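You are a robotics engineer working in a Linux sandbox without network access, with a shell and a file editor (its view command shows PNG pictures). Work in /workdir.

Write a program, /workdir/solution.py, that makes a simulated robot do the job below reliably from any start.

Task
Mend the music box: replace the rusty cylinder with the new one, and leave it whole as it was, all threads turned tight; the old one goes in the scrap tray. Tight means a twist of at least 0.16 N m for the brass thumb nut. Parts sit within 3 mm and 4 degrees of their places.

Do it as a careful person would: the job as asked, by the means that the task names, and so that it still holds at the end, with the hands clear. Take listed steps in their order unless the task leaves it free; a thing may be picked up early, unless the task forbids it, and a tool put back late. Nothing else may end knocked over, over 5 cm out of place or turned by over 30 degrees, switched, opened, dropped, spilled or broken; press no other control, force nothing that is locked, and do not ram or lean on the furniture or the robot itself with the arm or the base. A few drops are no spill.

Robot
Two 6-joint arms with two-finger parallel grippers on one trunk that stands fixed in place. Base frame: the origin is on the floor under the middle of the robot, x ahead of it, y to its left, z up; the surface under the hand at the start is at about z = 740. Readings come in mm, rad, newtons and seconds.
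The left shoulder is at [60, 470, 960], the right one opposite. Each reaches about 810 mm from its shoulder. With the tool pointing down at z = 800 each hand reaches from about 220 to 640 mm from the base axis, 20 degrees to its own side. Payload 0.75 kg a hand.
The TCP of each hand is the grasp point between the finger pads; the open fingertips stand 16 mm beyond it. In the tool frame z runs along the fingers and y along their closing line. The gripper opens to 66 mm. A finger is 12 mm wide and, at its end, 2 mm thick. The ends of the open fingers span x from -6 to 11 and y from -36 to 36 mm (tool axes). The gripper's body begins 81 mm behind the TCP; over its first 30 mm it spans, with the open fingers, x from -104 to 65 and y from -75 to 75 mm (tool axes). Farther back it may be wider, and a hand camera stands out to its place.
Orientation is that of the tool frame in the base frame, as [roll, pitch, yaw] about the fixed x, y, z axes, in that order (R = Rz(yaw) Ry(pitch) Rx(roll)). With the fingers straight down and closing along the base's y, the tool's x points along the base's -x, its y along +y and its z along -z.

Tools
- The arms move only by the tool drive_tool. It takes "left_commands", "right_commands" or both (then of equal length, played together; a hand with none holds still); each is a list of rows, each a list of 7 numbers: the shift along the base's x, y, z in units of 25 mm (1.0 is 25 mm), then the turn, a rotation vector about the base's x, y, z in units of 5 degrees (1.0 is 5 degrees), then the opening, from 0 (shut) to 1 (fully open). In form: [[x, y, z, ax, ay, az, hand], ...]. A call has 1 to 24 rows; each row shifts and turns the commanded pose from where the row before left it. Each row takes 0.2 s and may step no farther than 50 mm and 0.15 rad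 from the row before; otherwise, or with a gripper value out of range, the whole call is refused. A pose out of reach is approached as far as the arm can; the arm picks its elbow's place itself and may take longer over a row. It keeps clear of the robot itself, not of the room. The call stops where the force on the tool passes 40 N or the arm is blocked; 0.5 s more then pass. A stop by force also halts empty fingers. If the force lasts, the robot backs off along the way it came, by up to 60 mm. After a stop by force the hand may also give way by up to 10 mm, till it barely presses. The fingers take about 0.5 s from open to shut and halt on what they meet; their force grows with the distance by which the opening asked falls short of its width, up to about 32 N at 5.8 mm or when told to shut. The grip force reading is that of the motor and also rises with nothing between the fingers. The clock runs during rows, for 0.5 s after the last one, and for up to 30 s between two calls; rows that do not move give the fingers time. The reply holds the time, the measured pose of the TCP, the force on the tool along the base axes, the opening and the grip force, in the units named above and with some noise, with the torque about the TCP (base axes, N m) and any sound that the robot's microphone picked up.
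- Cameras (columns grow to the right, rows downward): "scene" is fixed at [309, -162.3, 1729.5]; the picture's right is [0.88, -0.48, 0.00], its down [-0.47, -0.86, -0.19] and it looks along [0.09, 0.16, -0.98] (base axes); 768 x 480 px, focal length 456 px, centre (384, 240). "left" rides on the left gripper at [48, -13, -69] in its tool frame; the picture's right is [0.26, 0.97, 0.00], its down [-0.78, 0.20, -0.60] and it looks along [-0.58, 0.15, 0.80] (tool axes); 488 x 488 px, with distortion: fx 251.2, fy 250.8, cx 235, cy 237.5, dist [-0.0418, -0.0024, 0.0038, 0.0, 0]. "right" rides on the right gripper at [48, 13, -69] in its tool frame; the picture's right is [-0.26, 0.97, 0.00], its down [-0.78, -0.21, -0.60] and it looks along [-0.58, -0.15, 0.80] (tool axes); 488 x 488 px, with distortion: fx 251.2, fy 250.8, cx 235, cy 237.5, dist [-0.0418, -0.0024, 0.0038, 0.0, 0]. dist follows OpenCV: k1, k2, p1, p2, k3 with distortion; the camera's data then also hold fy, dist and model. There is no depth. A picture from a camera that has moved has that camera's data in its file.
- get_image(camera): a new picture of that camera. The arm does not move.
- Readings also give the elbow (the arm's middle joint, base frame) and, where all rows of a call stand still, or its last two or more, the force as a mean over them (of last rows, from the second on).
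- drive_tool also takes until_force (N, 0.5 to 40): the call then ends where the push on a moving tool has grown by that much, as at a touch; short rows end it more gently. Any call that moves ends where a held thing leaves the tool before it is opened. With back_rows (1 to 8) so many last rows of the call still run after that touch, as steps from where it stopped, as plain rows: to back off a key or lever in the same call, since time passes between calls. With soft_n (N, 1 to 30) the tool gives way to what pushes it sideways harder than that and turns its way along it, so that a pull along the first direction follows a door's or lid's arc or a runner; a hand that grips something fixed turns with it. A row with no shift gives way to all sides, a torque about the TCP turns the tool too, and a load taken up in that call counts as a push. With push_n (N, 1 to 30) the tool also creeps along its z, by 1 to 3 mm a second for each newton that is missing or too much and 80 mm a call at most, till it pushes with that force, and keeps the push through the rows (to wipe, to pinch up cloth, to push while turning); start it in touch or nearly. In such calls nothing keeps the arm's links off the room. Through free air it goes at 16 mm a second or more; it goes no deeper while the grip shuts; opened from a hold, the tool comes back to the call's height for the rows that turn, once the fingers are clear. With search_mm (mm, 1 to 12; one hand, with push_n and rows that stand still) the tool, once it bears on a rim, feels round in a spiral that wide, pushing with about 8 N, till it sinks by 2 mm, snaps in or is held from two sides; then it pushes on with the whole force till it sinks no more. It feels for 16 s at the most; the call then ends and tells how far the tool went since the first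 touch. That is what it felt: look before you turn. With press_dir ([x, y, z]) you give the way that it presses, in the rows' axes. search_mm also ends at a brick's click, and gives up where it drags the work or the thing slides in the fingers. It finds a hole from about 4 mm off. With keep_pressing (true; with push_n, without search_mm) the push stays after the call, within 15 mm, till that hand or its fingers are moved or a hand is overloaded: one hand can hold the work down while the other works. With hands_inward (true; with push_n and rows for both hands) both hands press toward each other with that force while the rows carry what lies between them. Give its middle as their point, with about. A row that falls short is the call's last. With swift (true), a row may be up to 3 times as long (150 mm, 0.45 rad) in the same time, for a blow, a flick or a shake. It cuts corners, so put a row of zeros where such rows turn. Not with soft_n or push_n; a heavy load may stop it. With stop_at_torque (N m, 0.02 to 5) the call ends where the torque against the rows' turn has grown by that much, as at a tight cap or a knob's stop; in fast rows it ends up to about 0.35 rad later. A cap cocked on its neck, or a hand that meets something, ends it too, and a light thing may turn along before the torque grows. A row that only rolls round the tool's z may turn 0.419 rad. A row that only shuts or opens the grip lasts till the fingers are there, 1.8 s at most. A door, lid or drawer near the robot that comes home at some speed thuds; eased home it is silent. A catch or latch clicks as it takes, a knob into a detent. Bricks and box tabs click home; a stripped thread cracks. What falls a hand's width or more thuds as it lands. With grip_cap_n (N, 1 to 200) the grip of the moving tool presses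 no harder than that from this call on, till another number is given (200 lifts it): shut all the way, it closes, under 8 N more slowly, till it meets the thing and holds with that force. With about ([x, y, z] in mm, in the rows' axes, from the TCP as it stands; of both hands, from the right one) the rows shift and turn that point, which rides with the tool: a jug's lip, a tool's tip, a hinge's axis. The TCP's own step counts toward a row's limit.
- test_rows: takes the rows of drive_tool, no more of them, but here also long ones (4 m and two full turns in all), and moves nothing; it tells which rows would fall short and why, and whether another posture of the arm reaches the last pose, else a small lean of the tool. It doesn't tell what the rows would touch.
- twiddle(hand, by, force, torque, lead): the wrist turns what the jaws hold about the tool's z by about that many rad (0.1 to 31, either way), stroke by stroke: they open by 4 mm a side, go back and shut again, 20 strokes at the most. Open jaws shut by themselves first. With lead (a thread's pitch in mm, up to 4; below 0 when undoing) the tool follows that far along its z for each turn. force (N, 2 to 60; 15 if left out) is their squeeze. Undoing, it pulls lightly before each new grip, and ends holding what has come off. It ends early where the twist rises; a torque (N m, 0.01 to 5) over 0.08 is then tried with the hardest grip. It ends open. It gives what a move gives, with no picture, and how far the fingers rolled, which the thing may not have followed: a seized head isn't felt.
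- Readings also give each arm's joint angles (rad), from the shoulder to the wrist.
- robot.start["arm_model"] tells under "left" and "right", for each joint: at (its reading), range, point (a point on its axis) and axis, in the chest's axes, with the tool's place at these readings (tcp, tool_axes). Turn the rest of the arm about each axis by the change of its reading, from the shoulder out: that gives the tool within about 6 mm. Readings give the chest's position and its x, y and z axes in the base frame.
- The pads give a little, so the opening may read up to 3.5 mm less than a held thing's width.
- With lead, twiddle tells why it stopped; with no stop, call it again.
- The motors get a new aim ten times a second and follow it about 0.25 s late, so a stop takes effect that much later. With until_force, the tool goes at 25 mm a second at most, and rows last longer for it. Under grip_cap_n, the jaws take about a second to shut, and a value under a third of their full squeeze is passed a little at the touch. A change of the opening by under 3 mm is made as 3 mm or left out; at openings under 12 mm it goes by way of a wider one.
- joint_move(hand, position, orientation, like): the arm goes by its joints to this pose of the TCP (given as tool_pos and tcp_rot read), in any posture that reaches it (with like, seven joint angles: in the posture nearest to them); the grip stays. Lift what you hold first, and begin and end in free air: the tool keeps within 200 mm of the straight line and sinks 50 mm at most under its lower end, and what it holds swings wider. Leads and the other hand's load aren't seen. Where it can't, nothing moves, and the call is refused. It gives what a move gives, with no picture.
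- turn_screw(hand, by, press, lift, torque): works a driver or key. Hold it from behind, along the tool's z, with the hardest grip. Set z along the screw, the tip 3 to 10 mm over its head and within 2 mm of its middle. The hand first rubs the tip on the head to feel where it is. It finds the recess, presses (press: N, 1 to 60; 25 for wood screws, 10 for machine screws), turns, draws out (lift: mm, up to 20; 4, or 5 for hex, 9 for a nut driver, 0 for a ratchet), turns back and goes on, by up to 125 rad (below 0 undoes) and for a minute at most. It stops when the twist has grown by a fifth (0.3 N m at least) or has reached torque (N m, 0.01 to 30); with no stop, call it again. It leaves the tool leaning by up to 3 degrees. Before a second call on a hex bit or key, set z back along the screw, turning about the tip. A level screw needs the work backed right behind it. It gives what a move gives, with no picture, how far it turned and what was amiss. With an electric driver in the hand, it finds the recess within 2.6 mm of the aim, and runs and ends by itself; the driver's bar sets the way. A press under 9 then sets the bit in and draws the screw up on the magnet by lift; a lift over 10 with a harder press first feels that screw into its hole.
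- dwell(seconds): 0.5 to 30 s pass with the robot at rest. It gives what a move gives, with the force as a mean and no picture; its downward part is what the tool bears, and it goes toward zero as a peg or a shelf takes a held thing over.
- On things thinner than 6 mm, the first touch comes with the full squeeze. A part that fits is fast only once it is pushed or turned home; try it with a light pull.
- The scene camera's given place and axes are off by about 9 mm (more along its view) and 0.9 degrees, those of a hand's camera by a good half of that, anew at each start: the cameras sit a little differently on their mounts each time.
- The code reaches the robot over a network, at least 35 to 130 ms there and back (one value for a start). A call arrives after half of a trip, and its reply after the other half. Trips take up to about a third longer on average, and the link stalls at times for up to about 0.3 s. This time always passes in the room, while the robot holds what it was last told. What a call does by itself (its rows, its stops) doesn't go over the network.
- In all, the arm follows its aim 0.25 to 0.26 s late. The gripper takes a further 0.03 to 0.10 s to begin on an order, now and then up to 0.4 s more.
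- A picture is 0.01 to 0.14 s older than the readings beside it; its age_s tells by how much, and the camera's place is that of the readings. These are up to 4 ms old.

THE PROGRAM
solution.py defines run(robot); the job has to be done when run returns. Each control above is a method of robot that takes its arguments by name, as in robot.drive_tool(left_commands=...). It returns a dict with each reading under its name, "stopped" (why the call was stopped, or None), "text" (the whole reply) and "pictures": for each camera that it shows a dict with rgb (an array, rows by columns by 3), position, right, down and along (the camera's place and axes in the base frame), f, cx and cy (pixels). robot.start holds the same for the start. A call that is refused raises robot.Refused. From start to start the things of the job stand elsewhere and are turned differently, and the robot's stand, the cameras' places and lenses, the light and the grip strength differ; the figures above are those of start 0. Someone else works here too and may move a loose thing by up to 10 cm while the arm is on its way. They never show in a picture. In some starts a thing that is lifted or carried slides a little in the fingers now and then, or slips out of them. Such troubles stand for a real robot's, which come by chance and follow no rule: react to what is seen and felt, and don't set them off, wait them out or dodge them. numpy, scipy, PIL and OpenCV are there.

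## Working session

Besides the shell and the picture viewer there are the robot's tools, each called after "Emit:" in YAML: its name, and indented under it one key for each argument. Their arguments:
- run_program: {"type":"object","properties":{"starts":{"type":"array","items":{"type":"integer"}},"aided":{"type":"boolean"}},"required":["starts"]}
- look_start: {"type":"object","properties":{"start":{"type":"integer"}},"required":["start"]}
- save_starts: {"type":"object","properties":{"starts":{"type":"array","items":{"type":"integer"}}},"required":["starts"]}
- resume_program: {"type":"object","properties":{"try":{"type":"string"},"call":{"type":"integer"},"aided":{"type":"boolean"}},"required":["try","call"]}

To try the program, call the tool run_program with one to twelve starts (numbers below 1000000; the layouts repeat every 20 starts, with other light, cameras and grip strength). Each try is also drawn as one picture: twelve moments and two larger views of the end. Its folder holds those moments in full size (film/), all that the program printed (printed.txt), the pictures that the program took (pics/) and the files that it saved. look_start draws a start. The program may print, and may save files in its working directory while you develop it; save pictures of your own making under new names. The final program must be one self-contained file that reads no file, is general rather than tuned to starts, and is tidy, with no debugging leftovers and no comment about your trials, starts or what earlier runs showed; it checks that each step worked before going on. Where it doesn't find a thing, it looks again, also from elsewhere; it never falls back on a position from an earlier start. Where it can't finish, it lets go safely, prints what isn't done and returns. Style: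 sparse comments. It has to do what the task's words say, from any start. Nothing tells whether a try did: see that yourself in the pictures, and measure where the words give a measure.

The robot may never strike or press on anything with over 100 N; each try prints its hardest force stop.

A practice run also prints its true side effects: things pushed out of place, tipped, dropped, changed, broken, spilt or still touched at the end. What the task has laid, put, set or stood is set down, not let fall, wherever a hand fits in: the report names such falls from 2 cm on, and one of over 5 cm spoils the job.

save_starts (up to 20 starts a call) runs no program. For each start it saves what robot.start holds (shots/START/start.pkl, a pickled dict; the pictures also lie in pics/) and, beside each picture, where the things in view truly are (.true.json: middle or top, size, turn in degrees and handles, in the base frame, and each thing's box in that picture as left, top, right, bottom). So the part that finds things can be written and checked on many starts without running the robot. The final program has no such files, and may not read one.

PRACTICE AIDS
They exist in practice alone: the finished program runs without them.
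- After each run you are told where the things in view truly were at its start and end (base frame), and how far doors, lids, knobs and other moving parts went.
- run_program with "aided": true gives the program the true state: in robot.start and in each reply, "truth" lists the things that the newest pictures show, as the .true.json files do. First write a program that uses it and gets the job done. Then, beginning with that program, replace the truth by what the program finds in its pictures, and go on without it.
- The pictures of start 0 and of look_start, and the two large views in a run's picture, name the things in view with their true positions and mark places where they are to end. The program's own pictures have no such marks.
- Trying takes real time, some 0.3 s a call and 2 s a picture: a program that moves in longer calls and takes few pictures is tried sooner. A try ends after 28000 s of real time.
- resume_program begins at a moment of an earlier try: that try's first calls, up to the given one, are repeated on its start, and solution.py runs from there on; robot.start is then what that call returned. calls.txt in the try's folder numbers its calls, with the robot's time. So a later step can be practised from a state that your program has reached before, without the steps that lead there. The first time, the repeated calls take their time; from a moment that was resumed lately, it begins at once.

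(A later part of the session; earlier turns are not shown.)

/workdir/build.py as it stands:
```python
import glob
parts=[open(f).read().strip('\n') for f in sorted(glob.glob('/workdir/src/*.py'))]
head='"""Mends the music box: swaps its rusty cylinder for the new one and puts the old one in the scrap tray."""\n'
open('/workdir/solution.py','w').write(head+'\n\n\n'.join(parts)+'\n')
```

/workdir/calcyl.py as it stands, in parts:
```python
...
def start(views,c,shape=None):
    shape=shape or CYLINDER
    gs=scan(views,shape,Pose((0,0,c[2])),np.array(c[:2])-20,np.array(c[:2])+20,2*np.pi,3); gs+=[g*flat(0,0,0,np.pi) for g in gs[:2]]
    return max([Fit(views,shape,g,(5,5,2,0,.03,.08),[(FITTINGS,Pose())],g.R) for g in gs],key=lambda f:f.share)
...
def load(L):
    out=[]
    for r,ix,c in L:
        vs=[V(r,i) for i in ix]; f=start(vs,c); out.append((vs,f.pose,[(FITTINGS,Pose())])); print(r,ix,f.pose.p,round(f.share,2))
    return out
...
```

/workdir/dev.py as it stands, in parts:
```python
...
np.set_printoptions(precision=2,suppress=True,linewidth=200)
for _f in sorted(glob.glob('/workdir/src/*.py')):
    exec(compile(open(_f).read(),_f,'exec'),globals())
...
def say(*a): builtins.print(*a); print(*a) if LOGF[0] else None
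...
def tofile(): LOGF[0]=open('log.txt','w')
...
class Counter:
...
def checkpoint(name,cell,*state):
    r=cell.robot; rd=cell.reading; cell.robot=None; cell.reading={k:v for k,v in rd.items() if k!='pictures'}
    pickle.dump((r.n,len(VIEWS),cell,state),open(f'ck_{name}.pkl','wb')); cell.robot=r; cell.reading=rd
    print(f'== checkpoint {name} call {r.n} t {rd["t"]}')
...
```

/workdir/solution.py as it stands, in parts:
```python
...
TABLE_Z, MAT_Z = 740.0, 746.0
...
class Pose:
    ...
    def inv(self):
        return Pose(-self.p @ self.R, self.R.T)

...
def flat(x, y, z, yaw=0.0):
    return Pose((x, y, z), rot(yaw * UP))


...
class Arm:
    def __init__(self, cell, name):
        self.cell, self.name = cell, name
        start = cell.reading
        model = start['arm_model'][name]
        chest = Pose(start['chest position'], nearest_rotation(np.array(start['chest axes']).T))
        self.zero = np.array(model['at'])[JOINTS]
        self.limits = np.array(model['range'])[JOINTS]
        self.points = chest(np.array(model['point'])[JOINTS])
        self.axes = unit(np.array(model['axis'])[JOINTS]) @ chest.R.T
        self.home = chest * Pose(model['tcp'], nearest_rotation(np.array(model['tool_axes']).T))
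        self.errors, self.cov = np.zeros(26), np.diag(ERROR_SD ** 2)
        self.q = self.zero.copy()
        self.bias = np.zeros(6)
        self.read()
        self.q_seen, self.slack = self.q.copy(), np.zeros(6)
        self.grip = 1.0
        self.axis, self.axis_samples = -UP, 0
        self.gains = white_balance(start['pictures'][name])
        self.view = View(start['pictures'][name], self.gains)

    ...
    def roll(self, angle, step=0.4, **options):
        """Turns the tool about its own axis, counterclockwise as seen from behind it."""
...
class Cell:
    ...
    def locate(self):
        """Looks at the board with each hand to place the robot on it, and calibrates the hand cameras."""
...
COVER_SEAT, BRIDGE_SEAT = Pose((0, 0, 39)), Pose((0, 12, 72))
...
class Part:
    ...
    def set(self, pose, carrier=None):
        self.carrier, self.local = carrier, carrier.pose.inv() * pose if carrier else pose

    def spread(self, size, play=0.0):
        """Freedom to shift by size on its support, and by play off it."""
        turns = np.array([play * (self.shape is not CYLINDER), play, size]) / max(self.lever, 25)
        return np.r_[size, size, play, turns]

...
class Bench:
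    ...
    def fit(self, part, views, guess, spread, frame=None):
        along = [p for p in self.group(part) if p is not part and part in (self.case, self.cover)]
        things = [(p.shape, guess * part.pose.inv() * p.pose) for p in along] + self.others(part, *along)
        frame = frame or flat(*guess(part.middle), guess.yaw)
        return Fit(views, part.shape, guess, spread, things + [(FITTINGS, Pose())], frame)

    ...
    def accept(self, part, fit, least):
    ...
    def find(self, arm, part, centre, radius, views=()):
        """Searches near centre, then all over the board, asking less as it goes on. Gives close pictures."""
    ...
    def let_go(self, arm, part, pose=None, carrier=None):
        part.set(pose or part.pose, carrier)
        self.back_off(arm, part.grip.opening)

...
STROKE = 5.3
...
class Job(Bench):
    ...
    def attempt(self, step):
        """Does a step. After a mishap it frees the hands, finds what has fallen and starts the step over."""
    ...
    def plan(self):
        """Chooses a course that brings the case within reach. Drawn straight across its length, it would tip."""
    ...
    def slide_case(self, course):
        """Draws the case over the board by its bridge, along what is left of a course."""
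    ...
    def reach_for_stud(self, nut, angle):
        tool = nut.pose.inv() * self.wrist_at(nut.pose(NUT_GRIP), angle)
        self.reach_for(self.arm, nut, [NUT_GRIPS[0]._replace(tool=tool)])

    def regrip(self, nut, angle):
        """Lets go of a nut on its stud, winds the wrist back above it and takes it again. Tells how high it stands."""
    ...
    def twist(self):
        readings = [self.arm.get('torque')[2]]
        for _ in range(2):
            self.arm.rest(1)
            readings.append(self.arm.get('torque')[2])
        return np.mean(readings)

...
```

```bash
cd /workdir; tail -2 runs/076_start510/calls.txt runs/076_start509/calls.txt 2>/dev/null || (tail -n2 runs/076_start510/calls.txt; tail -n2 runs/076_start509/calls.txt); cat > sol_undo.py <<'E'
import sys; sys.path.insert(0,'/workdir')
from dev import *
def run(robot):
    tofile()
    n=510 if abs(robot.start['t']-1219)<5 else 509
    st=pickle.load(open(f'/workdir/shots/{n}/start.pkl','rb'))
    r=Counter(robot); s=dict(st); s.update(robot.start)
    s['arm_model']=st['arm_model']
    s['pictures']={h:robot.get_image(camera=h)['pictures'][h] for h in ('left','right')}
    r.start=s
    j=Job(r); arm=j.arm
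    j.overviews=j.cell.locate()
    j.find(j.helper,j.tray,np.array([0,-230,MAT_Z]),220)
    views=j.find(arm,j.cover,np.array([20,100,MAT_Z+100]),200)
    under=j.cover.pose*COVER_SEAT.inv()
    fits=[j.fit(j.case,views,flat(*under.p[:2],MAT_Z,under.yaw+t),j.case.spread(1.5)) for t in (0,np.pi)]
    j.case.set(max(fits,key=lambda f:f.share).pose)
    for p in (j.cover,j.bridge,j.new,*j.nuts): p.set(j.case.pose*p.seat,j.case)
    j.plan(); j.attempt(j.take_cover_off); j.attempt(lambda: j.slide_case(j.course))
    def yaws():
        t=r.get_image(camera='left')['truth']
        return [(round(x['centre'][1]),x['centre'][2],x['yaw']) for x in t if 'nut' in x['name']]
    for nut in j.nuts:
        j.reach_for_stud(nut,-STROKE/2); j.regrip(nut,-STROKE/2)
        say('before',yaws(),'rest twist %.3f'%j.twist())
        tw=[]
        for k in range(24):
            arm.roll(0.04); tw.append(j.twist())
            if k%4==3: say(k,yaws())
        say('undo twist',np.round(tw,2))
        arm.roll(1.5); say('free-running twist %.3f'%j.twist(),yaws())
        j.let_go(arm,nut,carrier=j.case)
E
cp sol_undo.py solution.py
```

```text
985 1216.4 s get_image
986 1219.1 s drive_tool
1125 1468.6 s get_image
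1126 1472.3 s drive_tool
```

Emit:
resume_program:
  try: "076_start510"
  call: 986
  aided: true

```text
start 510: the program ran to its end; ended at 1474 s after 285 calls; force stops 0; side effects: none; picture: runs/078_start510/film.png
truly, at the start (base frame, mm): walnut music box case middle [398.0, 159.0, 788.0], turned -90.0 degrees; new cylinder middle [356.0, -232.0, 760.0], turned -18.0 degrees; steel bridge middle [410.0, 170.0, 830.0], turned -90.0 degrees; glazed cover middle [398.0, 170.0, 832.0], turned -90.0 degrees; brass thumb nut middle [410.0, 252.0, 836.0], turned -90.0 degrees; brass thumb nut middle [410.0, 88.0, 836.0], turned -90.0 degrees; rusty cylinder middle [410.0, 170.0, 815.0], turned -90.0 degrees; scrap tray top [492.0, -240.0, 750.0], turned -91.0 degrees; blue craft board middle [411.0, 23.0, 755.0], turned -91.0 degrees; scrap tray middle [492.0, -240.0, 759.0], turned -91.0 degrees; music box leaflet middle [758.0, 62.0, 873.0], turned -79.0 degrees
truly, at the end (base frame, mm): walnut music box case middle [397.0, 160.0, 788.0], turned -89.0 degrees; new cylinder middle [408.0, 171.0, 815.0], turned -89.0 degrees; steel bridge middle [409.0, 170.0, 830.0], turned -89.0 degrees; glazed cover middle [444.0, 536.0, 787.0], turned 179.0 degrees; brass thumb nut middle [410.0, 89.0, 837.0], turned 159.0 degrees; rusty cylinder middle [491.0, -240.0, 765.0], turned 89.0 degrees; scrap tray top [492.0, -241.0, 750.0], turned -91.0 degrees; blue craft board middle [412.0, 23.0, 755.0], turned -91.0 degrees; scrap tray middle [492.0, -241.0, 759.0], turned -91.0 degrees; music box leaflet middle [758.0, 62.0, 873.0], turned -79.0 degrees
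before [(160, 788.0, -89.0), (253, 836.0, -47.0), (89, 836.0, 17.0)] rest twist -0.020
3 [(160, 788.0, -89.0), (253, 836.0, -39.0), (89, 836.0, 17.0)]
7 [(160, 788.0, -89.0), (253, 836.0, -30.0), (89, 836.0, 17.0)]
11 [(160, 788.0, -89.0), (253, 837.0, -21.0), (89, 836.0, 17.0)]
15 [(160, 788.0, -89.0), (253, 837.0, -11.0), (89, 836.0, 18.0)]
19 [(160, 788.0, -89.0), (253, 837.0, -2.0), (89, 836.0, 18.0)]
23 [(160, 788.0, -89.0), (253, 837.0, 7.0), (89, 836.0, 18.0)]
undo twist [-0.21 -0.2  -0.18 -0.12 -0.13 -0.08 -0.04 -0.05 -0.03 -0.05 -0.04 -0.03 -0.03 -0.03 -0.05  0.   -0.03 -0.05 -0.04 -0.08 -0.06 -0.02 -0.02  0.01]
free-running twist -0.010 [(160, 788.0, -89.0), (253, 837.0, 93.0), (89, 836.0, 18.0)]
before [(160, 788.0, -89.0), (253, 837.0, 93.0), (89, 836.0, 18.0)] rest twist -0.020
3 [(160, 788.0, -89.0), (253, 837.0, 93.0), (89, 836.0, 25.0)]
7 [(160, 788.0, -89.0), (253, 837.0, 93.0), (89, 836.0, 35.0)]
11 [(160, 788.0, -89.0), (253, 837.0, 93.0), (89, 837.0, 44.0)]
15 [(160, 788.0, -89.0), (253, 837.0, 93.0), (89, 837.0, 53.0)]
19 [(160, 788.0, -89.0), (253, 837.0, 93.0), (89, 837.0, 63.0)]
23 [(160, 788.0, -89.0), (253, 837.0, 93.0), (89, 837.0, 72.0)]
undo twist [-0.25 -0.22 -0.16 -0.13 -0.13 -0.11 -0.1  -0.04 -0.03 -0.03 -0.02 -0.03 -0.04 -0.04 -0.04 -0.04 -0.04 -0.05 -0.04 -0.08 -0.02 -0.07 -0.04 -0.03]
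free-running twist -0.033 [(160, 788.0, -89.0), (253, 837.0, 93.0), (89, 837.0, 159.0)]
```

Emit:
resume_program:
  try: "076_start509"
  call: 1126
  aided: true

```text
start 509: the program ran to its end; ended at 1817 s after 354 calls; force stops 0; side effects: none; picture: runs/079_start509/film.png
truly, at the start (base frame, mm): walnut music box case middle [452.0, 23.0, 788.0], turned -106.0 degrees; new cylinder middle [339.0, -237.0, 760.0], turned 46.0 degrees; steel bridge middle [467.0, 30.0, 830.0], turned -106.0 degrees; glazed cover middle [455.0, 33.0, 832.0], turned -106.0 degrees; brass thumb nut middle [490.0, 108.0, 836.0], turned -106.0 degrees; brass thumb nut middle [444.0, -49.0, 836.0], turned -106.0 degrees; rusty cylinder middle [467.0, 30.0, 815.0], turned -106.0 degrees; scrap tray top [478.0, -259.0, 750.0], turned -90.0 degrees; blue craft board middle [392.0, 3.0, 755.0], turned -90.0 degrees; music box leaflet middle [712.0, -5.0, 873.0], turned -86.0 degrees; scrap tray middle [478.0, -259.0, 759.0], turned -90.0 degrees
truly, at the end (base frame, mm): walnut music box case middle [397.0, 184.0, 788.0], turned -106.0 degrees; new cylinder middle [412.0, 190.0, 815.0], turned -106.0 degrees; steel bridge middle [412.0, 191.0, 830.0], turned -106.0 degrees; glazed cover middle [413.0, 528.0, 787.0], turned -175.0 degrees; brass thumb nut middle [389.0, 112.0, 837.0], turned 18.0 degrees; rusty cylinder middle [478.0, -257.0, 765.0], turned 90.0 degrees; scrap tray top [479.0, -258.0, 750.0], turned -90.0 degrees; blue craft board middle [392.0, 4.0, 755.0], turned -90.0 degrees; scrap tray middle [479.0, -258.0, 759.0], turned -90.0 degrees; music box leaflet middle [712.0, -5.0, 873.0], turned -86.0 degrees
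before [(184, 788.0, -106.0), (269, 836.0, 133.0), (112, 836.0, -113.0)] rest twist -0.070
3 [(184, 788.0, -106.0), (269, 836.0, 141.0), (112, 836.0, -113.0)]
7 [(184, 788.0, -106.0), (269, 836.0, 151.0), (112, 836.0, -113.0)]
11 [(184, 788.0, -106.0), (269, 836.0, 161.0), (112, 836.0, -113.0)]
15 [(184, 788.0, -106.0), (269, 837.0, 170.0), (112, 836.0, -113.0)]
19 [(184, 788.0, -106.0), (269, 837.0, 180.0), (112, 836.0, -113.0)]
23 [(184, 788.0, -106.0), (269, 837.0, -171.0), (112, 836.0, -113.0)]
undo twist [-0.25 -0.17 -0.16 -0.17 -0.08 -0.09 -0.1  -0.04 -0.04 -0.02 -0.   -0.06 -0.01 -0.01 -0.01 -0.02 -0.03 -0.03 -0.05 -0.03 -0.02 -0.01 -0.02  0.  ]
free-running twist -0.017 [(184, 788.0, -106.0), (269, 837.0, -85.0), (112, 836.0, -113.0)]
before [(184, 788.0, -106.0), (269, 837.0, -85.0), (112, 836.0, -113.0)] rest twist 0.040
3 [(184, 788.0, -106.0), (269, 837.0, -85.0), (112, 836.0, -113.0)]
7 [(184, 788.0, -106.0), (269, 837.0, -85.0), (112, 836.0, -106.0)]
11 [(184, 788.0, -106.0), (269, 837.0, -85.0), (112, 836.0, -96.0)]
15 [(184, 788.0, -106.0), (269, 837.0, -85.0), (112, 837.0, -87.0)]
19 [(184, 788.0, -106.0), (269, 837.0, -85.0), (112, 837.0, -78.0)]
23 [(184, 788.0, -106.0), (269, 837.0, -85.0), (112, 837.0, -68.0)]
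undo twist [-0.16 -0.11 -0.07 -0.12 -0.24 -0.21 -0.16 -0.15 -0.13 -0.1  -0.09 -0.05 -0.03 -0.06 -0.04 -0.06 -0.04 -0.01 -0.01 -0.04 -0.03 -0.02 -0.07 -0.01]
free-running twist -0.047 [(184, 788.0, -106.0), (269, 837.0, -85.0), (112, 837.0, 18.0)]
```

```bash
cd /workdir; cat src/c_sight.py; python3 build.py; cp solution.py cand_080.py; grep -n "#" solution.py
```

```text
class Shape:
    """A part in its own axes: convex solids that hide things, and the edges it is known by."""

    def __init__(self):
        self.solids, self.points, self.tangents, self.flanks = [], [], [], []
        self.skin = np.zeros((0, 3))

    def solid(self, corners):
        hull = ConvexHull(corners)
        self.solids.append(np.unique(hull.equations.round(6), axis=0))
        pairs = {tuple(sorted(pair)) for face in hull.simplices for pair in itertools.combinations(face, 2)}
        skin = np.vstack([self.skin] + [np.linspace(a, b, int(np.linalg.norm(b - a) / 5) + 2)
                                        for a, b in hull.points[np.array(sorted(pairs))]])
        self.skin = skin[np.unique(np.round(skin / 2.5), axis=0, return_index=True)[1]]
        return self

    def box(self, xs, ys, zs):
        return self.solid(list(itertools.product(xs, ys, zs)))

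    def line(self, a, b, gap=2.0):
        a, b = np.array(a, float), np.array(b, float)
        n = max(int(np.linalg.norm(b - a) / gap), 2)
        self.points += list(a + (b - a) * ((np.arange(n) + 0.5) / n)[:, None])
        self.tangents += [unit(b - a)] * n
        return self

    def frame(self, xs, ys, z, cut=0.5, gap=2.0):
        for x in xs:
            self.line((x, ys[0] + cut, z), (x, ys[1] - cut, z), gap)
        for y in ys:
            self.line((xs[0] + cut, y, z), (xs[1] - cut, y, z), gap)
        return self

    def block(self, xs, ys, zs, gap=2.0, foot=False):
        self.box(xs, ys, zs).frame(xs, ys, zs[1], gap=gap)
        for x, y in itertools.product(xs, ys):
            self.line((x, y, zs[0] + 0.5), (x, y, zs[1] - 0.5), gap)
        return self.frame(xs, ys, zs[0], gap=gap) if foot else self

    def ring(self, centre, radius, axis=2, gap=1.5):
        out = spokes(axis, max(int(2 * np.pi * radius / gap), 12))
        self.points += list(centre + radius * out)
        self.tangents += list(np.cross(np.eye(3)[axis], out))
        return self

    def drum(self, a, b, radius, ends=(0, 1), gap=1.5):
        a, b = np.array(a, float), np.array(b, float)
        axis = np.abs(b - a).argmax()
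        self.solid(np.vstack([a + radius * spokes(axis, 16), b + radius * spokes(axis, 16)]))
        self.flanks.append((a, b, radius, gap))
        for end in ends:
            self.ring((a, b)[end], radius, axis, gap)
        return self

    def edges(self, eye):
        """Edge points and their directions, as seen from eye."""
        flanks = Shape()
        for a, b, radius, gap in self.flanks:
            axis = unit(b - a)
            out = eye - a - axis * ((eye - a) @ axis)
            k = radius / max(np.linalg.norm(out), 1e-6)
            for side in (1, -1) if k < 0.9 else ():
                d = radius * (k * unit(out) + side * np.sqrt(1 - k * k) * np.cross(axis, unit(out)))
                flanks.line(a + d, b + d, gap)
        return np.array(self.points + flanks.points), np.array(self.tangents + flanks.tangents)

    def hides(self, points, eye, margin=-0.25):
        hidden = np.zeros(len(points), bool)
        for faces in self.solids:
            start = points @ faces[:, :3].T + faces[:, 3] - margin
            rate = (eye - points) @ faces[:, :3].T
            t = -start / np.where(np.abs(rate) < 1e-9, 1e-9, rate)
            hidden |= np.where(rate <= -1e-9, t, 0).max(1) < np.minimum(np.where(rate > -1e-9, t, 1).min(1), 1)
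        return hidden

    def distance(self, points):
        """At most the distance from each point to the shape; below zero inside it."""
        starts = np.cumsum([0] + [len(faces) for faces in self.solids[:-1]])
        faces = np.vstack(self.solids)
        return np.maximum.reduceat(points @ faces[:, :3].T + faces[:, 3], starts, axis=1).min(1)


def clearance(movers, things, enough=40.0):
    """The least gap between two lists of (shape, pose), up to enough."""
    least = enough
    for pair in itertools.product(movers, things):
        for (a, at), (b, where) in (pair, pair[::-1]):
            points = (where.inv() * at)(a.skin)
            points = points[np.all((points > b.skin.min(0) - enough) & (points < b.skin.max(0) + enough), axis=1)]
            if len(points):
                least = min(least, b.distance(points).min())
    return least


def headroom(movers):
    """How far the lowest point of a list of (shape, pose) is above what lies under it, board or table."""
    points = np.vstack([pose(shape.skin) for shape, pose in movers])
    return (points[:, 2] - np.where(off_mat(points) > 5, TABLE_Z, MAT_Z)).min()


def spokes(axis, n):
    a = 2 * np.pi * np.arange(n) / n
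    return np.roll(np.c_[np.zeros(n), np.cos(a), np.sin(a)], axis, 1)


@functools.lru_cache(None)
def hand_shape(opening, whole=True):
    shape = Shape()
    for corners in finger_corners(opening):
        shape.solid(corners)
    if whole:
        shape.box((-104, 65), (-75, 75), (-81, -180)).box((25, 75), (-38, 38), (-52, -81))
    return shape


class Sighting:
    """The visible edges of a part in one view, with the picture's contrast across each."""

    def __init__(self, view, shape, pose, others, reach):
        eye = view.pose.p
        points, tangents = shape.edges(pose.inv()(eye))
        world = pose(points)
        uv = view.project(world)
        keep = view.contains(uv, 4) & (unit(world - eye) @ view.pose.R[:, 2] > 0.45)
        keep[keep] = ~shape.hides(points[keep], pose.inv()(eye))
        fingers = (hand_shape(round(view.opening), False), view.tool, 0.3)
        for other, where, margin in [(s, p, -0.25) for s, p in others] + [fingers]:
            keep[keep] = ~other.hides(where.inv()(world[keep]), where.inv()(eye), margin)
        self.view, self.points, self.uv = view, points[keep], uv[keep]
        along = view.project(pose(self.points + 0.1 * tangents[keep])) - self.uv
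        self.normals = unit(along[:, ::-1] * [-1, 1])
        self.steps = np.arange(-reach, reach + 0.01, 0.5)
        self.contrast = np.zeros((len(self.points), len(self.steps)))
        if len(self.points):
            across = self.uv[:, None] + np.arange(-reach - 1.5, reach + 1.51, 0.5)[:, None] * self.normals[:, None]
            profile = sum(view.sample(across + k * unit(along)[:, None]) for k in (-1.5, 0, 1.5)) / 3
            step = (profile[:, 6:] + profile[:, 5:-1] + profile[:, 4:-2]
                    - profile[:, :-6] - profile[:, 1:-5] - profile[:, 2:-4]) / 3
            across = across[:, 3:-3]
            self.contrast = np.linalg.norm(step, axis=2) / view.sample(across, view.light) * view.contains(across, 1)

    def offsets(self, pose):
        return ((self.view.project(pose(self.points)) - self.uv) * self.normals).sum(1)

    def slopes(self, pose):
        at = self.offsets(pose)
        return np.stack([(self.offsets(pose.moved(d * 1e-3)) - at) * 1e3 for d in np.eye(6)], 1)

    def peaks(self):
        c = self.contrast
        left, mid, right = c[:, :-2], c[:, 1:-1], c[:, 2:]
        is_peak = (mid > left) & (mid >= right) & (mid > 0.06)
        where = self.steps[1:-1] + 0.25 * (left - right) / np.minimum(left - 2 * mid + right, -1e-6)
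        return where, is_peak * mid / (mid + 0.15)


class Fit:
    """A part's pose as matched to its edges in some views, with how well it matches."""

    def __init__(self, views, shape, guess, spread, others=(), frame=None):
        """spread: how far the guess may be off along and about the axes of frame (by default its own)."""
        frame, spread = frame or guess, np.array(spread, float)
        basis = np.kron(np.eye(2), frame.R)
        basis[:3, 3:] = np.cross(frame.R.T, guess.p - frame.p).T
        basis = (basis * spread)[:, spread > 0]
        self.pose, self.share, self.count = guess, 0.0, 0
        x = self.search(views, shape, others, basis)
        for widths in ((2.0, 1.5, 1.2), (1.0, 0.8, 0.8)):
            self.pose = guess.moved(basis @ x)
            seen = [Sighting(view, shape, self.pose, others, 4) for view in views]
            where, strength = [np.vstack(a) for a in zip(*[s.peaks() for s in seen])]
            J, x0 = np.vstack([s.slopes(self.pose) for s in seen]) @ basis, x.copy()
            for width in np.repeat(widths, 3):
                e = where - (J @ (x - x0))[:, None]
                w = strength * np.exp(-0.5 * (e / width) ** 2)
                w /= w.sum(1, keepdims=True) + 0.25
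                info = J.T @ (J * w.sum(1)[:, None]) + np.eye(len(x))
                x = x + np.linalg.solve(info, J.T @ (w * e).sum(1) - x)
        self.pose = guess.moved(basis @ x)
        hits = (strength * np.exp(-0.5 * (e / 0.8) ** 2)).max(1, initial=0)
        self.count, self.share = len(e), hits.sum() / max(len(e), 10)
        self.guess, self.basis, self.spread, self.x, self.info = guess, basis, spread, x, info

    def temper(self, drift):
        """Weighs the match against a guess that is good to drift, unless the part has plainly moved."""
        prior = np.diag((np.array(drift)[self.spread > 0] / self.spread[self.spread > 0]) ** 2)
        surprise = np.linalg.solve(prior + 25 * np.linalg.inv(self.info), self.x)
        if self.x @ surprise < 12:
            self.pose = self.guess.moved(self.basis @ prior @ surprise)
        return self

    def search(self, views, shape, others, basis):
        """Tries poses all over the spread, closing in on the best."""
        seen = [Sighting(view, shape, self.pose, others, 1) for view in views]
        J = np.vstack([s.slopes(self.pose) for s in seen]) @ basis
        n = basis.shape[1]
        if len(J) < 10:
            return np.zeros(n)
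        reach = int(np.clip(1.5 * np.linalg.norm(J, axis=1).max(), 4, 60))
        contrast = np.vstack([Sighting(view, shape, self.pose, others, reach).contrast for view in views])
        every = max(len(J) // 250, 1)
        contrast, J = (contrast / (contrast + 0.2))[::every].astype(np.float32), J[::every]
        rng, rows = np.random.default_rng(0), np.arange(len(J))
        xs = np.vstack([np.zeros(n), rng.uniform(-1.2, 1.2, (1500, n))])
        for size in (0.25, 0.12, 0.06, 0.03, 0):
            blurred = cv2.GaussianBlur(contrast, (0, 0), max(size * reach / 2, 1.0), sigmaY=0.01)
            index = np.clip(np.round(2 * (xs @ J.T + reach)).astype(int), 0, 4 * reach)
            score = blurred[rows, index].mean(1) - 0.01 * (xs ** 2).sum(1)
            best = xs[np.argsort(-score)[:20]]
            xs = np.vstack([best, (best + size * rng.normal(size=(30, 20, n)) * 0.7).reshape(-1, n)])
        return best[0]


def edge_map(views, xs, ys, z, others):
    """Seen from above at one level: how strong an edge is for each of eight directions."""
    X, Y = np.meshgrid(xs, ys, indexing='ij')
    points = np.dstack([X, Y, np.full_like(X, z)])
    total, weight = np.zeros((8,) + X.shape, np.float32), np.zeros(X.shape, np.float32)
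    for view in views:
        uv = view.project(points)
        rays = unit(points - view.pose.p)
        seen = view.sees(uv) & (rays @ view.pose.R[:, 2] > 0.45) & (rays[..., 2] < -0.4)
        for other, where in others:
            if where(other.skin)[:, 2].max() > z:
                seen[seen] = ~other.hides(where.inv()(points[seen]), where.inv()(view.pose.p), 1.0)
        image, light = view.sample(uv), view.sample(uv, view.light)
        bare = cv2.erode(is_blue(image).astype(np.uint8), np.ones((3, 3), np.uint8)) > 0
        gx, gy = cv2.Sobel(image, -1, 0, 1) / 4, cv2.Sobel(image, -1, 1, 0) / 4
        r = np.array([np.linalg.norm(gx * np.cos(a) + gy * np.sin(a), axis=2) for a in np.arange(8) * np.pi / 8])
        r = np.maximum(r - 1.5 * np.roll(r, 4, 0), 0) / light * ~bare
        total += np.array([cv2.dilate(m, np.ones((2, 2), np.uint8)) for m in r / (r + 0.12)]) * seen
        weight += seen
    return np.array([cv2.GaussianBlur(m, (0, 0), 0.8) for m in (total + 0.001) / (weight + 0.01)])


def scan(views, shape, rests, low, high, symmetry, others, cell=2):
    """Likely poses between two corners on the mat, the best first, of a part that lies like one of rests."""
    pad = int(max(np.linalg.norm(rest(shape.skin)[:, :2], axis=1).max() for rest in rests) / cell) + 2
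    xs, ys = [np.arange(a - pad * cell, b + pad * cell, 2.0) for a, b in zip(low, high)]
    n, found = cell // 2, []
    nx, ny = len(xs[::n]) - 2 * pad, len(ys[::n]) - 2 * pad

    @functools.cache
    def edges_at(z):
        maps = [cv2.dilate(m, np.ones((n, n)), anchor=(0, 0)) for m in edge_map(views, xs, ys, z, others)]
        return (255 * np.array(maps)[:, ::n, ::n]).astype(np.uint16)

    for rest in rests:
        eye, up = rest.inv()(rest.p + 1e4 * UP), rest.R.T @ UP
        points, tangents = shape.edges(eye)
        keep = (np.abs(tangents @ up) < 0.6) & ~shape.hides(points, eye) & (shape.distance(points + 3 * up) > 0.3)
        every = max(keep.sum() // 90, 1)
        points, tangents = rest(points[keep][::every]), tangents[keep][::every] @ rest.R.T
        maps = [edges_at(z) for z in 1.5 * cell * np.round(points[:, 2] / cell / 1.5)]
        period = symmetry if abs(up[2]) > 0.99 else 2 * np.pi
        yaws = np.linspace(0, period, max(int(period * pad / 2.5), 1), endpoint=False)
        scores = np.zeros((len(yaws), nx, ny), np.uint16)
        for score, yaw in zip(scores, yaws):
            index = pad + np.round(points @ rot(yaw * UP).T / cell).astype(int)
            bins = np.round((np.arctan2(tangents[:, 1], tangents[:, 0]) + yaw) * 8 / np.pi + 4).astype(int) % 8
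            for (i, j, _), level, direction in zip(index, maps, bins):
                score += level[direction, i:i + nx, j:j + ny]
        for _ in range(6 if symmetry else 3):
            k, i, j = np.unravel_index(scores.argmax(), scores.shape)
            pose = flat(xs[n * (i + pad)], ys[n * (j + pad)], 0, yaws[k]) * rest
            found.append((scores[k, i, j] / len(points), pose))
            near = np.abs(wrap(yaws - yaws[k], period or 1)) < max(0.3, 8 / pad)
            scores[near, max(i - 5, 0):i + 6, max(j - 5, 0):j + 6] = 0
    return [pose for _, pose in sorted(found, key=lambda item: -item[0])]
279:# Errors of an arm: joint zeros, foot, camera mount, sag, and a remainder that depends on the posture.
285:# Outlines of an open finger's end: the tip's edge, the pad's front edge, the back.
1042:# A way to hold a part: the tool's pose in the part's axes, the width held, the opening to go round it,
1043:# and how the closing pads will turn the part.
```

Emit:
run_program:
  starts: [512,513,514,515,516,517,518,519,520,521,522,523]
  aided: false

```text
start 512: the program ran to its end; ended at 1142 s after 871 calls; force stops 0; side effects: none; picture: runs/080_start512/film.png
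truly, at the start (base frame, mm): walnut music box case middle [369.0, 196.0, 788.0], turned -68.0 degrees; new cylinder middle [282.0, -122.0, 767.0], turned -89.0 degrees; steel bridge middle [377.0, 211.0, 830.0], turned -68.0 degrees; glazed cover middle [365.0, 206.0, 832.0], turned -68.0 degrees; brass thumb nut middle [345.0, 286.0, 836.0], turned -68.0 degrees; brass thumb nut middle [408.0, 135.0, 836.0], turned -68.0 degrees; rusty cylinder middle [377.0, 211.0, 815.0], turned -68.0 degrees; scrap tray top [431.0, -89.0, 750.0], turned 120.0 degrees; scrap tray middle [431.0, -89.0, 759.0], turned 120.0 degrees; blue craft board middle [357.0, 119.0, 755.0], turned -89.0 degrees; music box leaflet middle [684.0, 63.0, 873.0], turned -96.0 degrees
truly, at the end (base frame, mm): walnut music box case middle [369.0, 197.0, 788.0], turned -67.0 degrees; new cylinder middle [376.0, 211.0, 815.0], turned -67.0 degrees; steel bridge middle [377.0, 211.0, 830.0], turned -67.0 degrees; glazed cover middle [365.0, 206.0, 832.0], turned -67.0 degrees; brass thumb nut middle [344.0, 287.0, 836.0], turned -178.0 degrees; brass thumb nut middle [407.0, 136.0, 836.0], turned 170.0 degrees; rusty cylinder middle [431.0, -88.0, 764.0], turned -60.0 degrees; scrap tray top [431.0, -89.0, 750.0], turned 120.0 degrees; blue craft board middle [357.0, 119.0, 755.0], turned -89.0 degrees; scrap tray middle [431.0, -89.0, 759.0], turned 120.0 degrees; keepsake box middle [545.0, -500.0, 764.0], turned -90.0 degrees
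The music box is mended and the rusty cylinder is in the scrap tray.

start 513: the program ran to its end; ended at 1263 s after 996 calls; force stops 0; side effects: none; picture: runs/080_start513/film.png
truly, at the start (base frame, mm): walnut music box case middle [493.0, 255.0, 788.0], turned -62.0 degrees; new cylinder middle [378.0, -158.0, 767.0], turned -90.0 degrees; steel bridge middle [499.0, 270.0, 830.0], turned -62.0 degrees; glazed cover middle [488.0, 264.0, 832.0], turned -62.0 degrees; brass thumb nut middle [461.0, 342.0, 836.0], turned -62.0 degrees; brass thumb nut middle [537.0, 197.0, 836.0], turned -62.0 degrees; rusty cylinder middle [499.0, 270.0, 815.0], turned -62.0 degrees; scrap tray top [543.0, -179.0, 750.0], turned -90.0 degrees; blue craft board middle [457.0, 83.0, 755.0], turned -90.0 degrees; scrap tray middle [543.0, -179.0, 759.0], turned -90.0 degrees
truly, at the end (base frame, mm): walnut music box case middle [493.0, 254.0, 788.0], turned -62.0 degrees; new cylinder middle [499.0, 269.0, 815.0], turned -62.0 degrees; steel bridge middle [500.0, 269.0, 830.0], turned -62.0 degrees; glazed cover middle [489.0, 264.0, 832.0], turned -62.0 degrees; brass thumb nut middle [460.0, 342.0, 836.0], turned 147.0 degrees; brass thumb nut middle [538.0, 197.0, 836.0], turned -175.0 degrees; rusty cylinder middle [544.0, -177.0, 764.0], turned -90.0 degrees; scrap tray top [544.0, -179.0, 750.0], turned -90.0 degrees; scrap tray middle [544.0, -179.0, 759.0], turned -90.0 degrees; blue craft board middle [458.0, 82.0, 755.0], turned -90.0 degrees
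Starting the step over: the thumb nut has slipped from the fingers
The music box is mended and the rusty cylinder is in the scrap tray.

start 514: the program ran to its end; ended at 1257 s after 1000 calls; force stops 0; side effects: none; picture: runs/080_start514/film.png
truly, at the start (base frame, mm): walnut music box case middle [417.0, 97.0, 788.0], turned -68.0 degrees; new cylinder middle [279.0, -179.0, 767.0], turned -89.0 degrees; steel bridge middle [424.0, 111.0, 830.0], turned -68.0 degrees; glazed cover middle [413.0, 106.0, 832.0], turned -68.0 degrees; brass thumb nut middle [394.0, 187.0, 836.0], turned -68.0 degrees; brass thumb nut middle [455.0, 35.0, 836.0], turned -68.0 degrees; rusty cylinder middle [424.0, 111.0, 815.0], turned -68.0 degrees; scrap tray top [444.0, -200.0, 750.0], turned -89.0 degrees; blue craft board middle [357.0, 62.0, 755.0], turned -89.0 degrees; scrap tray middle [444.0, -200.0, 759.0], turned -89.0 degrees; music box leaflet middle [704.0, 123.0, 873.0], turned -77.0 degrees
truly, at the end (base frame, mm): walnut music box case middle [418.0, 97.0, 788.0], turned -69.0 degrees; new cylinder middle [425.0, 111.0, 815.0], turned -69.0 degrees; steel bridge middle [426.0, 111.0, 830.0], turned -68.0 degrees; glazed cover middle [414.0, 106.0, 832.0], turned -68.0 degrees; brass thumb nut middle [396.0, 187.0, 836.0], turned 178.0 degrees; brass thumb nut middle [455.0, 35.0, 836.0], turned 166.0 degrees; rusty cylinder middle [444.0, -200.0, 765.0], turned -89.0 degrees; scrap tray top [444.0, -200.0, 750.0], turned -90.0 degrees; scrap tray middle [444.0, -200.0, 759.0], turned -90.0 degrees; blue craft board middle [357.0, 61.0, 755.0], turned -90.0 degrees; keepsake box middle [545.0, -550.0, 764.0], turned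 -90.0 degrees
The music box is mended and the rusty cylinder is in the scrap tray.

start 515: the program ran to its end; ended at 1232 s after 1011 calls; force stops 0; side effects: none; picture: runs/080_start515/film.png
truly, at the start (base frame, mm): walnut music box case middle [439.0, 102.0, 788.0], turned -37.0 degrees; new cylinder middle [361.0, -274.0, 760.0], turned -104.0 degrees; steel bridge middle [438.0, 118.0, 830.0], turned -37.0 degrees; glazed cover middle [431.0, 109.0, 832.0], turned -37.0 degrees; brass thumb nut middle [372.0, 167.0, 836.0], turned -37.0 degrees; brass thumb nut middle [504.0, 69.0, 836.0], turned -37.0 degrees; rusty cylinder middle [438.0, 118.0, 815.0], turned -37.0 degrees; scrap tray top [492.0, -254.0, 750.0], turned -90.0 degrees; blue craft board middle [407.0, 8.0, 755.0], turned -90.0 degrees; scrap tray middle [492.0, -254.0, 759.0], turned -90.0 degrees; music box leaflet middle [723.0, -33.0, 873.0], turned -96.0 degrees
truly, at the end (base frame, mm): walnut music box case middle [439.0, 103.0, 788.0], turned -37.0 degrees; new cylinder middle [439.0, 118.0, 815.0], turned -37.0 degrees; steel bridge middle [437.0, 119.0, 830.0], turned -37.0 degrees; glazed cover middle [432.0, 109.0, 832.0], turned -37.0 degrees; brass thumb nut middle [372.0, 168.0, 836.0], turned -157.0 degrees; brass thumb nut middle [504.0, 70.0, 836.0], turned -158.0 degrees; rusty cylinder middle [493.0, -254.0, 765.0], turned -90.0 degrees; scrap tray top [492.0, -254.0, 750.0], turned -90.0 degrees; scrap tray middle [492.0, -254.0, 759.0], turned -90.0 degrees; blue craft board middle [407.0, 8.0, 755.0], turned -90.0 degrees
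The music box is mended and the rusty cylinder is in the scrap tray.

start 516: the program ran to its end; ended at 1324 s after 1076 calls; force stops 0; side effects: none; picture: runs/080_start516/film.png
truly, at the start (base frame, mm): walnut music box case middle [471.0, 38.0, 788.0], turned -107.0 degrees; new cylinder middle [312.0, -207.0, 767.0], turned -92.0 degrees; steel bridge middle [485.0, 45.0, 830.0], turned -107.0 degrees; glazed cover middle [474.0, 48.0, 832.0], turned -107.0 degrees; brass thumb nut middle [509.0, 123.0, 836.0], turned -107.0 degrees; brass thumb nut middle [462.0, -33.0, 836.0], turned -107.0 degrees; rusty cylinder middle [485.0, 45.0, 815.0], turned -107.0 degrees; scrap tray top [476.0, -236.0, 750.0], turned -92.0 degrees; blue craft board middle [401.0, 30.0, 755.0], turned -92.0 degrees; scrap tray middle [476.0, -236.0, 759.0], turned -92.0 degrees
truly, at the end (base frame, mm): walnut music box case middle [471.0, 40.0, 788.0], turned -107.0 degrees; new cylinder middle [485.0, 48.0, 815.0], turned -107.0 degrees; steel bridge middle [486.0, 46.0, 830.0], turned -107.0 degrees; glazed cover middle [474.0, 49.0, 832.0], turned -107.0 degrees; brass thumb nut middle [509.0, 125.0, 836.0], turned 127.0 degrees; brass thumb nut middle [461.0, -32.0, 836.0], turned 140.0 degrees; rusty cylinder middle [475.0, -234.0, 765.0], turned -93.0 degrees; scrap tray top [475.0, -235.0, 750.0], turned -92.0 degrees; scrap tray middle [475.0, -235.0, 759.0], turned -92.0 degrees; blue craft board middle [401.0, 30.0, 755.0], turned -92.0 degrees
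The music box is mended and the rusty cylinder is in the scrap tray.

start 517: the program ran to its end; ended at 1276 s after 1019 calls; force stops 0; side effects: none; picture: runs/080_start517/film.png
truly, at the start (base frame, mm): walnut music box case middle [396.0, 47.0, 788.0], turned -94.0 degrees; new cylinder middle [347.0, -201.0, 760.0], turned -157.0 degrees; steel bridge middle [409.0, 57.0, 830.0], turned -94.0 degrees; glazed cover middle [397.0, 58.0, 832.0], turned -94.0 degrees; brass thumb nut middle [415.0, 139.0, 836.0], turned -94.0 degrees; brass thumb nut middle [403.0, -25.0, 836.0], turned -94.0 degrees; rusty cylinder middle [409.0, 57.0, 815.0], turned -94.0 degrees; scrap tray top [487.0, -232.0, 750.0], turned -89.0 degrees; blue craft board middle [396.0, 28.0, 755.0], turned -89.0 degrees; scrap tray middle [487.0, -232.0, 759.0], turned -89.0 degrees; music box leaflet middle [737.0, 56.0, 873.0], turned -93.0 degrees
truly, at the end (base frame, mm): walnut music box case middle [398.0, 47.0, 788.0], turned -94.0 degrees; new cylinder middle [410.0, 56.0, 815.0], turned -94.0 degrees; steel bridge middle [411.0, 56.0, 830.0], turned -94.0 degrees; glazed cover middle [399.0, 57.0, 832.0], turned -94.0 degrees; brass thumb nut middle [417.0, 139.0, 836.0], turned 151.0 degrees; brass thumb nut middle [404.0, -25.0, 836.0], turned 138.0 degrees; rusty cylinder middle [487.0, -232.0, 765.0], turned -88.0 degrees; scrap tray top [487.0, -232.0, 750.0], turned -89.0 degrees; scrap tray middle [487.0, -232.0, 759.0], turned -89.0 degrees; blue craft board middle [396.0, 28.0, 755.0], turned -89.0 degrees
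The music box is mended and the rusty cylinder is in the scrap tray.

start 518: the program ran to its end; ended at 1364 s after 1151 calls; force stops 0; side effects: none; picture: runs/080_start518/film.png
truly, at the start (base frame, mm): walnut music box case middle [474.0, 114.0, 788.0], turned -132.0 degrees; new cylinder middle [372.0, -260.0, 767.0], turned -90.0 degrees; steel bridge middle [489.0, 113.0, 830.0], turned -132.0 degrees; glazed cover middle [481.0, 121.0, 832.0], turned -132.0 degrees; brass thumb nut middle [544.0, 175.0, 836.0], turned -132.0 degrees; brass thumb nut middle [435.0, 52.0, 836.0], turned -132.0 degrees; rusty cylinder middle [489.0, 114.0, 815.0], turned -132.0 degrees; scrap tray top [531.0, -241.0, 750.0], turned -118.0 degrees; blue craft board middle [451.0, -20.0, 755.0], turned -90.0 degrees; scrap tray middle [531.0, -241.0, 759.0], turned -118.0 degrees
truly, at the end (base frame, mm): walnut music box case middle [478.0, 120.0, 788.0], turned -131.0 degrees; new cylinder middle [494.0, 120.0, 815.0], turned -131.0 degrees; steel bridge middle [494.0, 120.0, 830.0], turned -131.0 degrees; glazed cover middle [485.0, 128.0, 832.0], turned -132.0 degrees; brass thumb nut middle [548.0, 182.0, 836.0], turned 116.0 degrees; brass thumb nut middle [440.0, 58.0, 836.0], turned 95.0 degrees; rusty cylinder middle [530.0, -242.0, 765.0], turned -118.0 degrees; scrap tray top [529.0, -242.0, 750.0], turned -118.0 degrees; scrap tray middle [529.0, -242.0, 759.0], turned -118.0 degrees; blue craft board middle [449.0, -20.0, 755.0], turned -90.0 degrees
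Starting the step over: the new cylinder has slipped from the fingers
The music box is mended and the rusty cylinder is in the scrap tray.

start 519: the program ran to its end; ended at 1270 s after 1006 calls; force stops 0; side effects: none; picture: runs/080_start519/film.png
truly, at the start (base frame, mm): walnut music box case middle [487.0, 146.0, 788.0], turned -94.0 degrees; new cylinder middle [334.0, -258.0, 767.0], turned -89.0 degrees; steel bridge middle [500.0, 156.0, 830.0], turned -94.0 degrees; glazed cover middle [488.0, 157.0, 832.0], turned -94.0 degrees; brass thumb nut middle [505.0, 238.0, 836.0], turned -94.0 degrees; brass thumb nut middle [494.0, 74.0, 836.0], turned -94.0 degrees; rusty cylinder middle [500.0, 156.0, 815.0], turned -94.0 degrees; scrap tray top [500.0, -278.0, 750.0], turned -89.0 degrees; blue craft board middle [411.0, -17.0, 755.0], turned -89.0 degrees; scrap tray middle [500.0, -278.0, 759.0], turned -89.0 degrees
truly, at the end (base frame, mm): walnut music box case middle [488.0, 148.0, 788.0], turned -94.0 degrees; new cylinder middle [500.0, 158.0, 815.0], turned -94.0 degrees; steel bridge middle [500.0, 158.0, 830.0], turned -94.0 degrees; glazed cover middle [489.0, 157.0, 832.0], turned -94.0 degrees; brass thumb nut middle [506.0, 239.0, 836.0], turned 144.0 degrees; brass thumb nut middle [495.0, 76.0, 836.0], turned 146.0 degrees; rusty cylinder middle [498.0, -278.0, 765.0], turned -89.0 degrees; scrap tray top [500.0, -278.0, 750.0], turned -89.0 degrees; scrap tray middle [500.0, -278.0, 759.0], turned -89.0 degrees; blue craft board middle [411.0, -17.0, 755.0], turned -89.0 degrees
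The music box is mended and the rusty cylinder is in the scrap tray.

start 520: the program ran to its end; ended at 1260 s after 1025 calls; force stops 0; side effects: none; picture: runs/080_start520/film.png
truly, at the start (base frame, mm): walnut music box case middle [416.0, 78.0, 788.0], turned -99.0 degrees; new cylinder middle [311.0, -214.0, 767.0], turned -90.0 degrees; steel bridge middle [429.0, 86.0, 830.0], turned -99.0 degrees; glazed cover middle [417.0, 88.0, 832.0], turned -99.0 degrees; brass thumb nut middle [443.0, 167.0, 836.0], turned -99.0 degrees; brass thumb nut middle [416.0, 5.0, 836.0], turned -99.0 degrees; rusty cylinder middle [429.0, 86.0, 815.0], turned -99.0 degrees; scrap tray top [476.0, -235.0, 750.0], turned -90.0 degrees; blue craft board middle [389.0, 26.0, 755.0], turned -90.0 degrees; scrap tray middle [476.0, -235.0, 759.0], turned -90.0 degrees
truly, at the end (base frame, mm): walnut music box case middle [414.0, 76.0, 788.0], turned -100.0 degrees; new cylinder middle [428.0, 84.0, 815.0], turned -100.0 degrees; steel bridge middle [429.0, 85.0, 830.0], turned -99.0 degrees; glazed cover middle [416.0, 87.0, 832.0], turned -99.0 degrees; brass thumb nut middle [442.0, 165.0, 836.0], turned 126.0 degrees; brass thumb nut middle [414.0, 3.0, 836.0], turned 137.0 degrees; rusty cylinder middle [475.0, -234.0, 765.0], turned 90.0 degrees; scrap tray top [476.0, -235.0, 750.0], turned -90.0 degrees; scrap tray middle [476.0, -235.0, 759.0], turned -90.0 degrees; blue craft board middle [389.0, 26.0, 755.0], turned -90.0 degrees; keepsake box middle [595.0, -550.0, 764.0], turned -90.0 degrees
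The music box is mended and the rusty cylinder is in the scrap tray.

start 521: the program ran to its end; ended at 1245 s after 970 calls; force stops 0; side effects: none; picture: runs/080_start521/film.png
truly, at the start (base frame, mm): walnut music box case middle [409.0, 54.0, 788.0], turned -76.0 degrees; new cylinder middle [342.0, -181.0, 760.0], turned 147.0 degrees; steel bridge middle [418.0, 67.0, 830.0], turned -76.0 degrees; glazed cover middle [407.0, 65.0, 832.0], turned -76.0 degrees; brass thumb nut middle [399.0, 147.0, 836.0], turned -76.0 degrees; brass thumb nut middle [438.0, -12.0, 836.0], turned -76.0 degrees; rusty cylinder middle [418.0, 67.0, 815.0], turned -76.0 degrees; scrap tray top [483.0, -210.0, 750.0], turned -92.0 degrees; blue craft board middle [407.0, 55.0, 755.0], turned -92.0 degrees; scrap tray middle [483.0, -210.0, 759.0], turned -92.0 degrees; music box leaflet middle [725.0, 38.0, 873.0], turned -87.0 degrees
truly, at the end (base frame, mm): walnut music box case middle [393.0, 135.0, 788.0], turned -74.0 degrees; new cylinder middle [401.0, 149.0, 815.0], turned -74.0 degrees; steel bridge middle [401.0, 149.0, 830.0], turned -74.0 degrees; glazed cover middle [448.0, 579.0, 787.0], turned -8.0 degrees; brass thumb nut middle [379.0, 228.0, 836.0], turned 168.0 degrees; brass thumb nut middle [424.0, 70.0, 836.0], turned 171.0 degrees; rusty cylinder middle [482.0, -208.0, 765.0], turned -92.0 degrees; scrap tray top [483.0, -209.0, 750.0], turned -92.0 degrees; scrap tray middle [483.0, -209.0, 759.0], turned -92.0 degrees; blue craft board middle [407.0, 56.0, 755.0], turned -92.0 degrees
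Starting the step over: the left hand does not get round the bridge
Starting the step over: the left hand does not get round the bridge
Starting the step over: the left hand does not get round the bridge
Starting the step over: the left hand does not get round the bridge
Starting the step over: the left hand does not get round the bridge
Gave up: the left hand does not get round the bridge. Not done: slide the case back; put the cover on; take the hands away.

start 522: the program ran to its end; ended at 1391 s after 1101 calls; force stops 0; side effects: none; picture: runs/080_start522/film.png
truly, at the start (base frame, mm): walnut music box case middle [450.0, 34.0, 788.0], turned -86.0 degrees; new cylinder middle [313.0, -199.0, 760.0], turned 167.0 degrees; steel bridge middle [462.0, 46.0, 830.0], turned -86.0 degrees; glazed cover middle [450.0, 45.0, 832.0], turned -86.0 degrees; brass thumb nut middle [456.0, 127.0, 836.0], turned -86.0 degrees; brass thumb nut middle [467.0, -36.0, 836.0], turned -86.0 degrees; rusty cylinder middle [462.0, 46.0, 815.0], turned -86.0 degrees; scrap tray top [444.0, -223.0, 750.0], turned -90.0 degrees; blue craft board middle [362.0, 39.0, 755.0], turned -90.0 degrees; scrap tray middle [444.0, -223.0, 759.0], turned -90.0 degrees; music box leaflet middle [667.0, -32.0, 873.0], turned -89.0 degrees
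truly, at the end (base frame, mm): walnut music box case middle [451.0, 35.0, 788.0], turned -86.0 degrees; new cylinder middle [462.0, 46.0, 815.0], turned -86.0 degrees; steel bridge middle [462.0, 46.0, 830.0], turned -86.0 degrees; glazed cover middle [451.0, 44.0, 832.0], turned -86.0 degrees; brass thumb nut middle [457.0, 128.0, 836.0], turned 148.0 degrees; brass thumb nut middle [468.0, -36.0, 836.0], turned 162.0 degrees; rusty cylinder middle [450.0, -225.0, 765.0], turned 91.0 degrees; scrap tray top [444.0, -223.0, 750.0], turned -90.0 degrees; scrap tray middle [444.0, -223.0, 759.0], turned -90.0 degrees; blue craft board middle [361.0, 40.0, 755.0], turned -90.0 degrees; keepsake box middle [545.0, -550.0, 764.0], turned -90.0 degrees
The music box is mended and the rusty cylinder is in the scrap tray.

start 523: the program ran to its end; ended at 1341 s after 1053 calls; force stops 0; side effects: none; picture: runs/080_start523/film.png
truly, at the start (base frame, mm): walnut music box case middle [434.0, 101.0, 788.0], turned -52.0 degrees; new cylinder middle [332.0, -157.0, 767.0], turned -89.0 degrees; steel bridge middle [437.0, 116.0, 830.0], turned -52.0 degrees; glazed cover middle [428.0, 109.0, 832.0], turned -52.0 degrees; brass thumb nut middle [386.0, 181.0, 836.0], turned -52.0 degrees; brass thumb nut middle [488.0, 52.0, 836.0], turned -52.0 degrees; rusty cylinder middle [437.0, 116.0, 815.0], turned -52.0 degrees; scrap tray top [498.0, -175.0, 750.0], turned -89.0 degrees; scrap tray middle [498.0, -175.0, 759.0], turned -89.0 degrees; blue craft board middle [407.0, 85.0, 755.0], turned -89.0 degrees
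truly, at the end (base frame, mm): walnut music box case middle [435.0, 101.0, 788.0], turned -52.0 degrees; new cylinder middle [438.0, 116.0, 815.0], turned -52.0 degrees; steel bridge middle [438.0, 115.0, 830.0], turned -52.0 degrees; glazed cover middle [429.0, 108.0, 832.0], turned -52.0 degrees; brass thumb nut middle [387.0, 181.0, 836.0], turned 177.0 degrees; brass thumb nut middle [488.0, 52.0, 836.0], turned 174.0 degrees; rusty cylinder middle [499.0, -175.0, 765.0], turned -89.0 degrees; scrap tray top [498.0, -175.0, 750.0], turned -89.0 degrees; scrap tray middle [498.0, -175.0, 759.0], turned -89.0 degrees; blue craft board middle [407.0, 85.0, 755.0], turned -89.0 degrees; keepsake box middle [595.0, -500.0, 764.0], turned -90.0 degrees
The music box is mended and the rusty cylinder is in the scrap tray.
```

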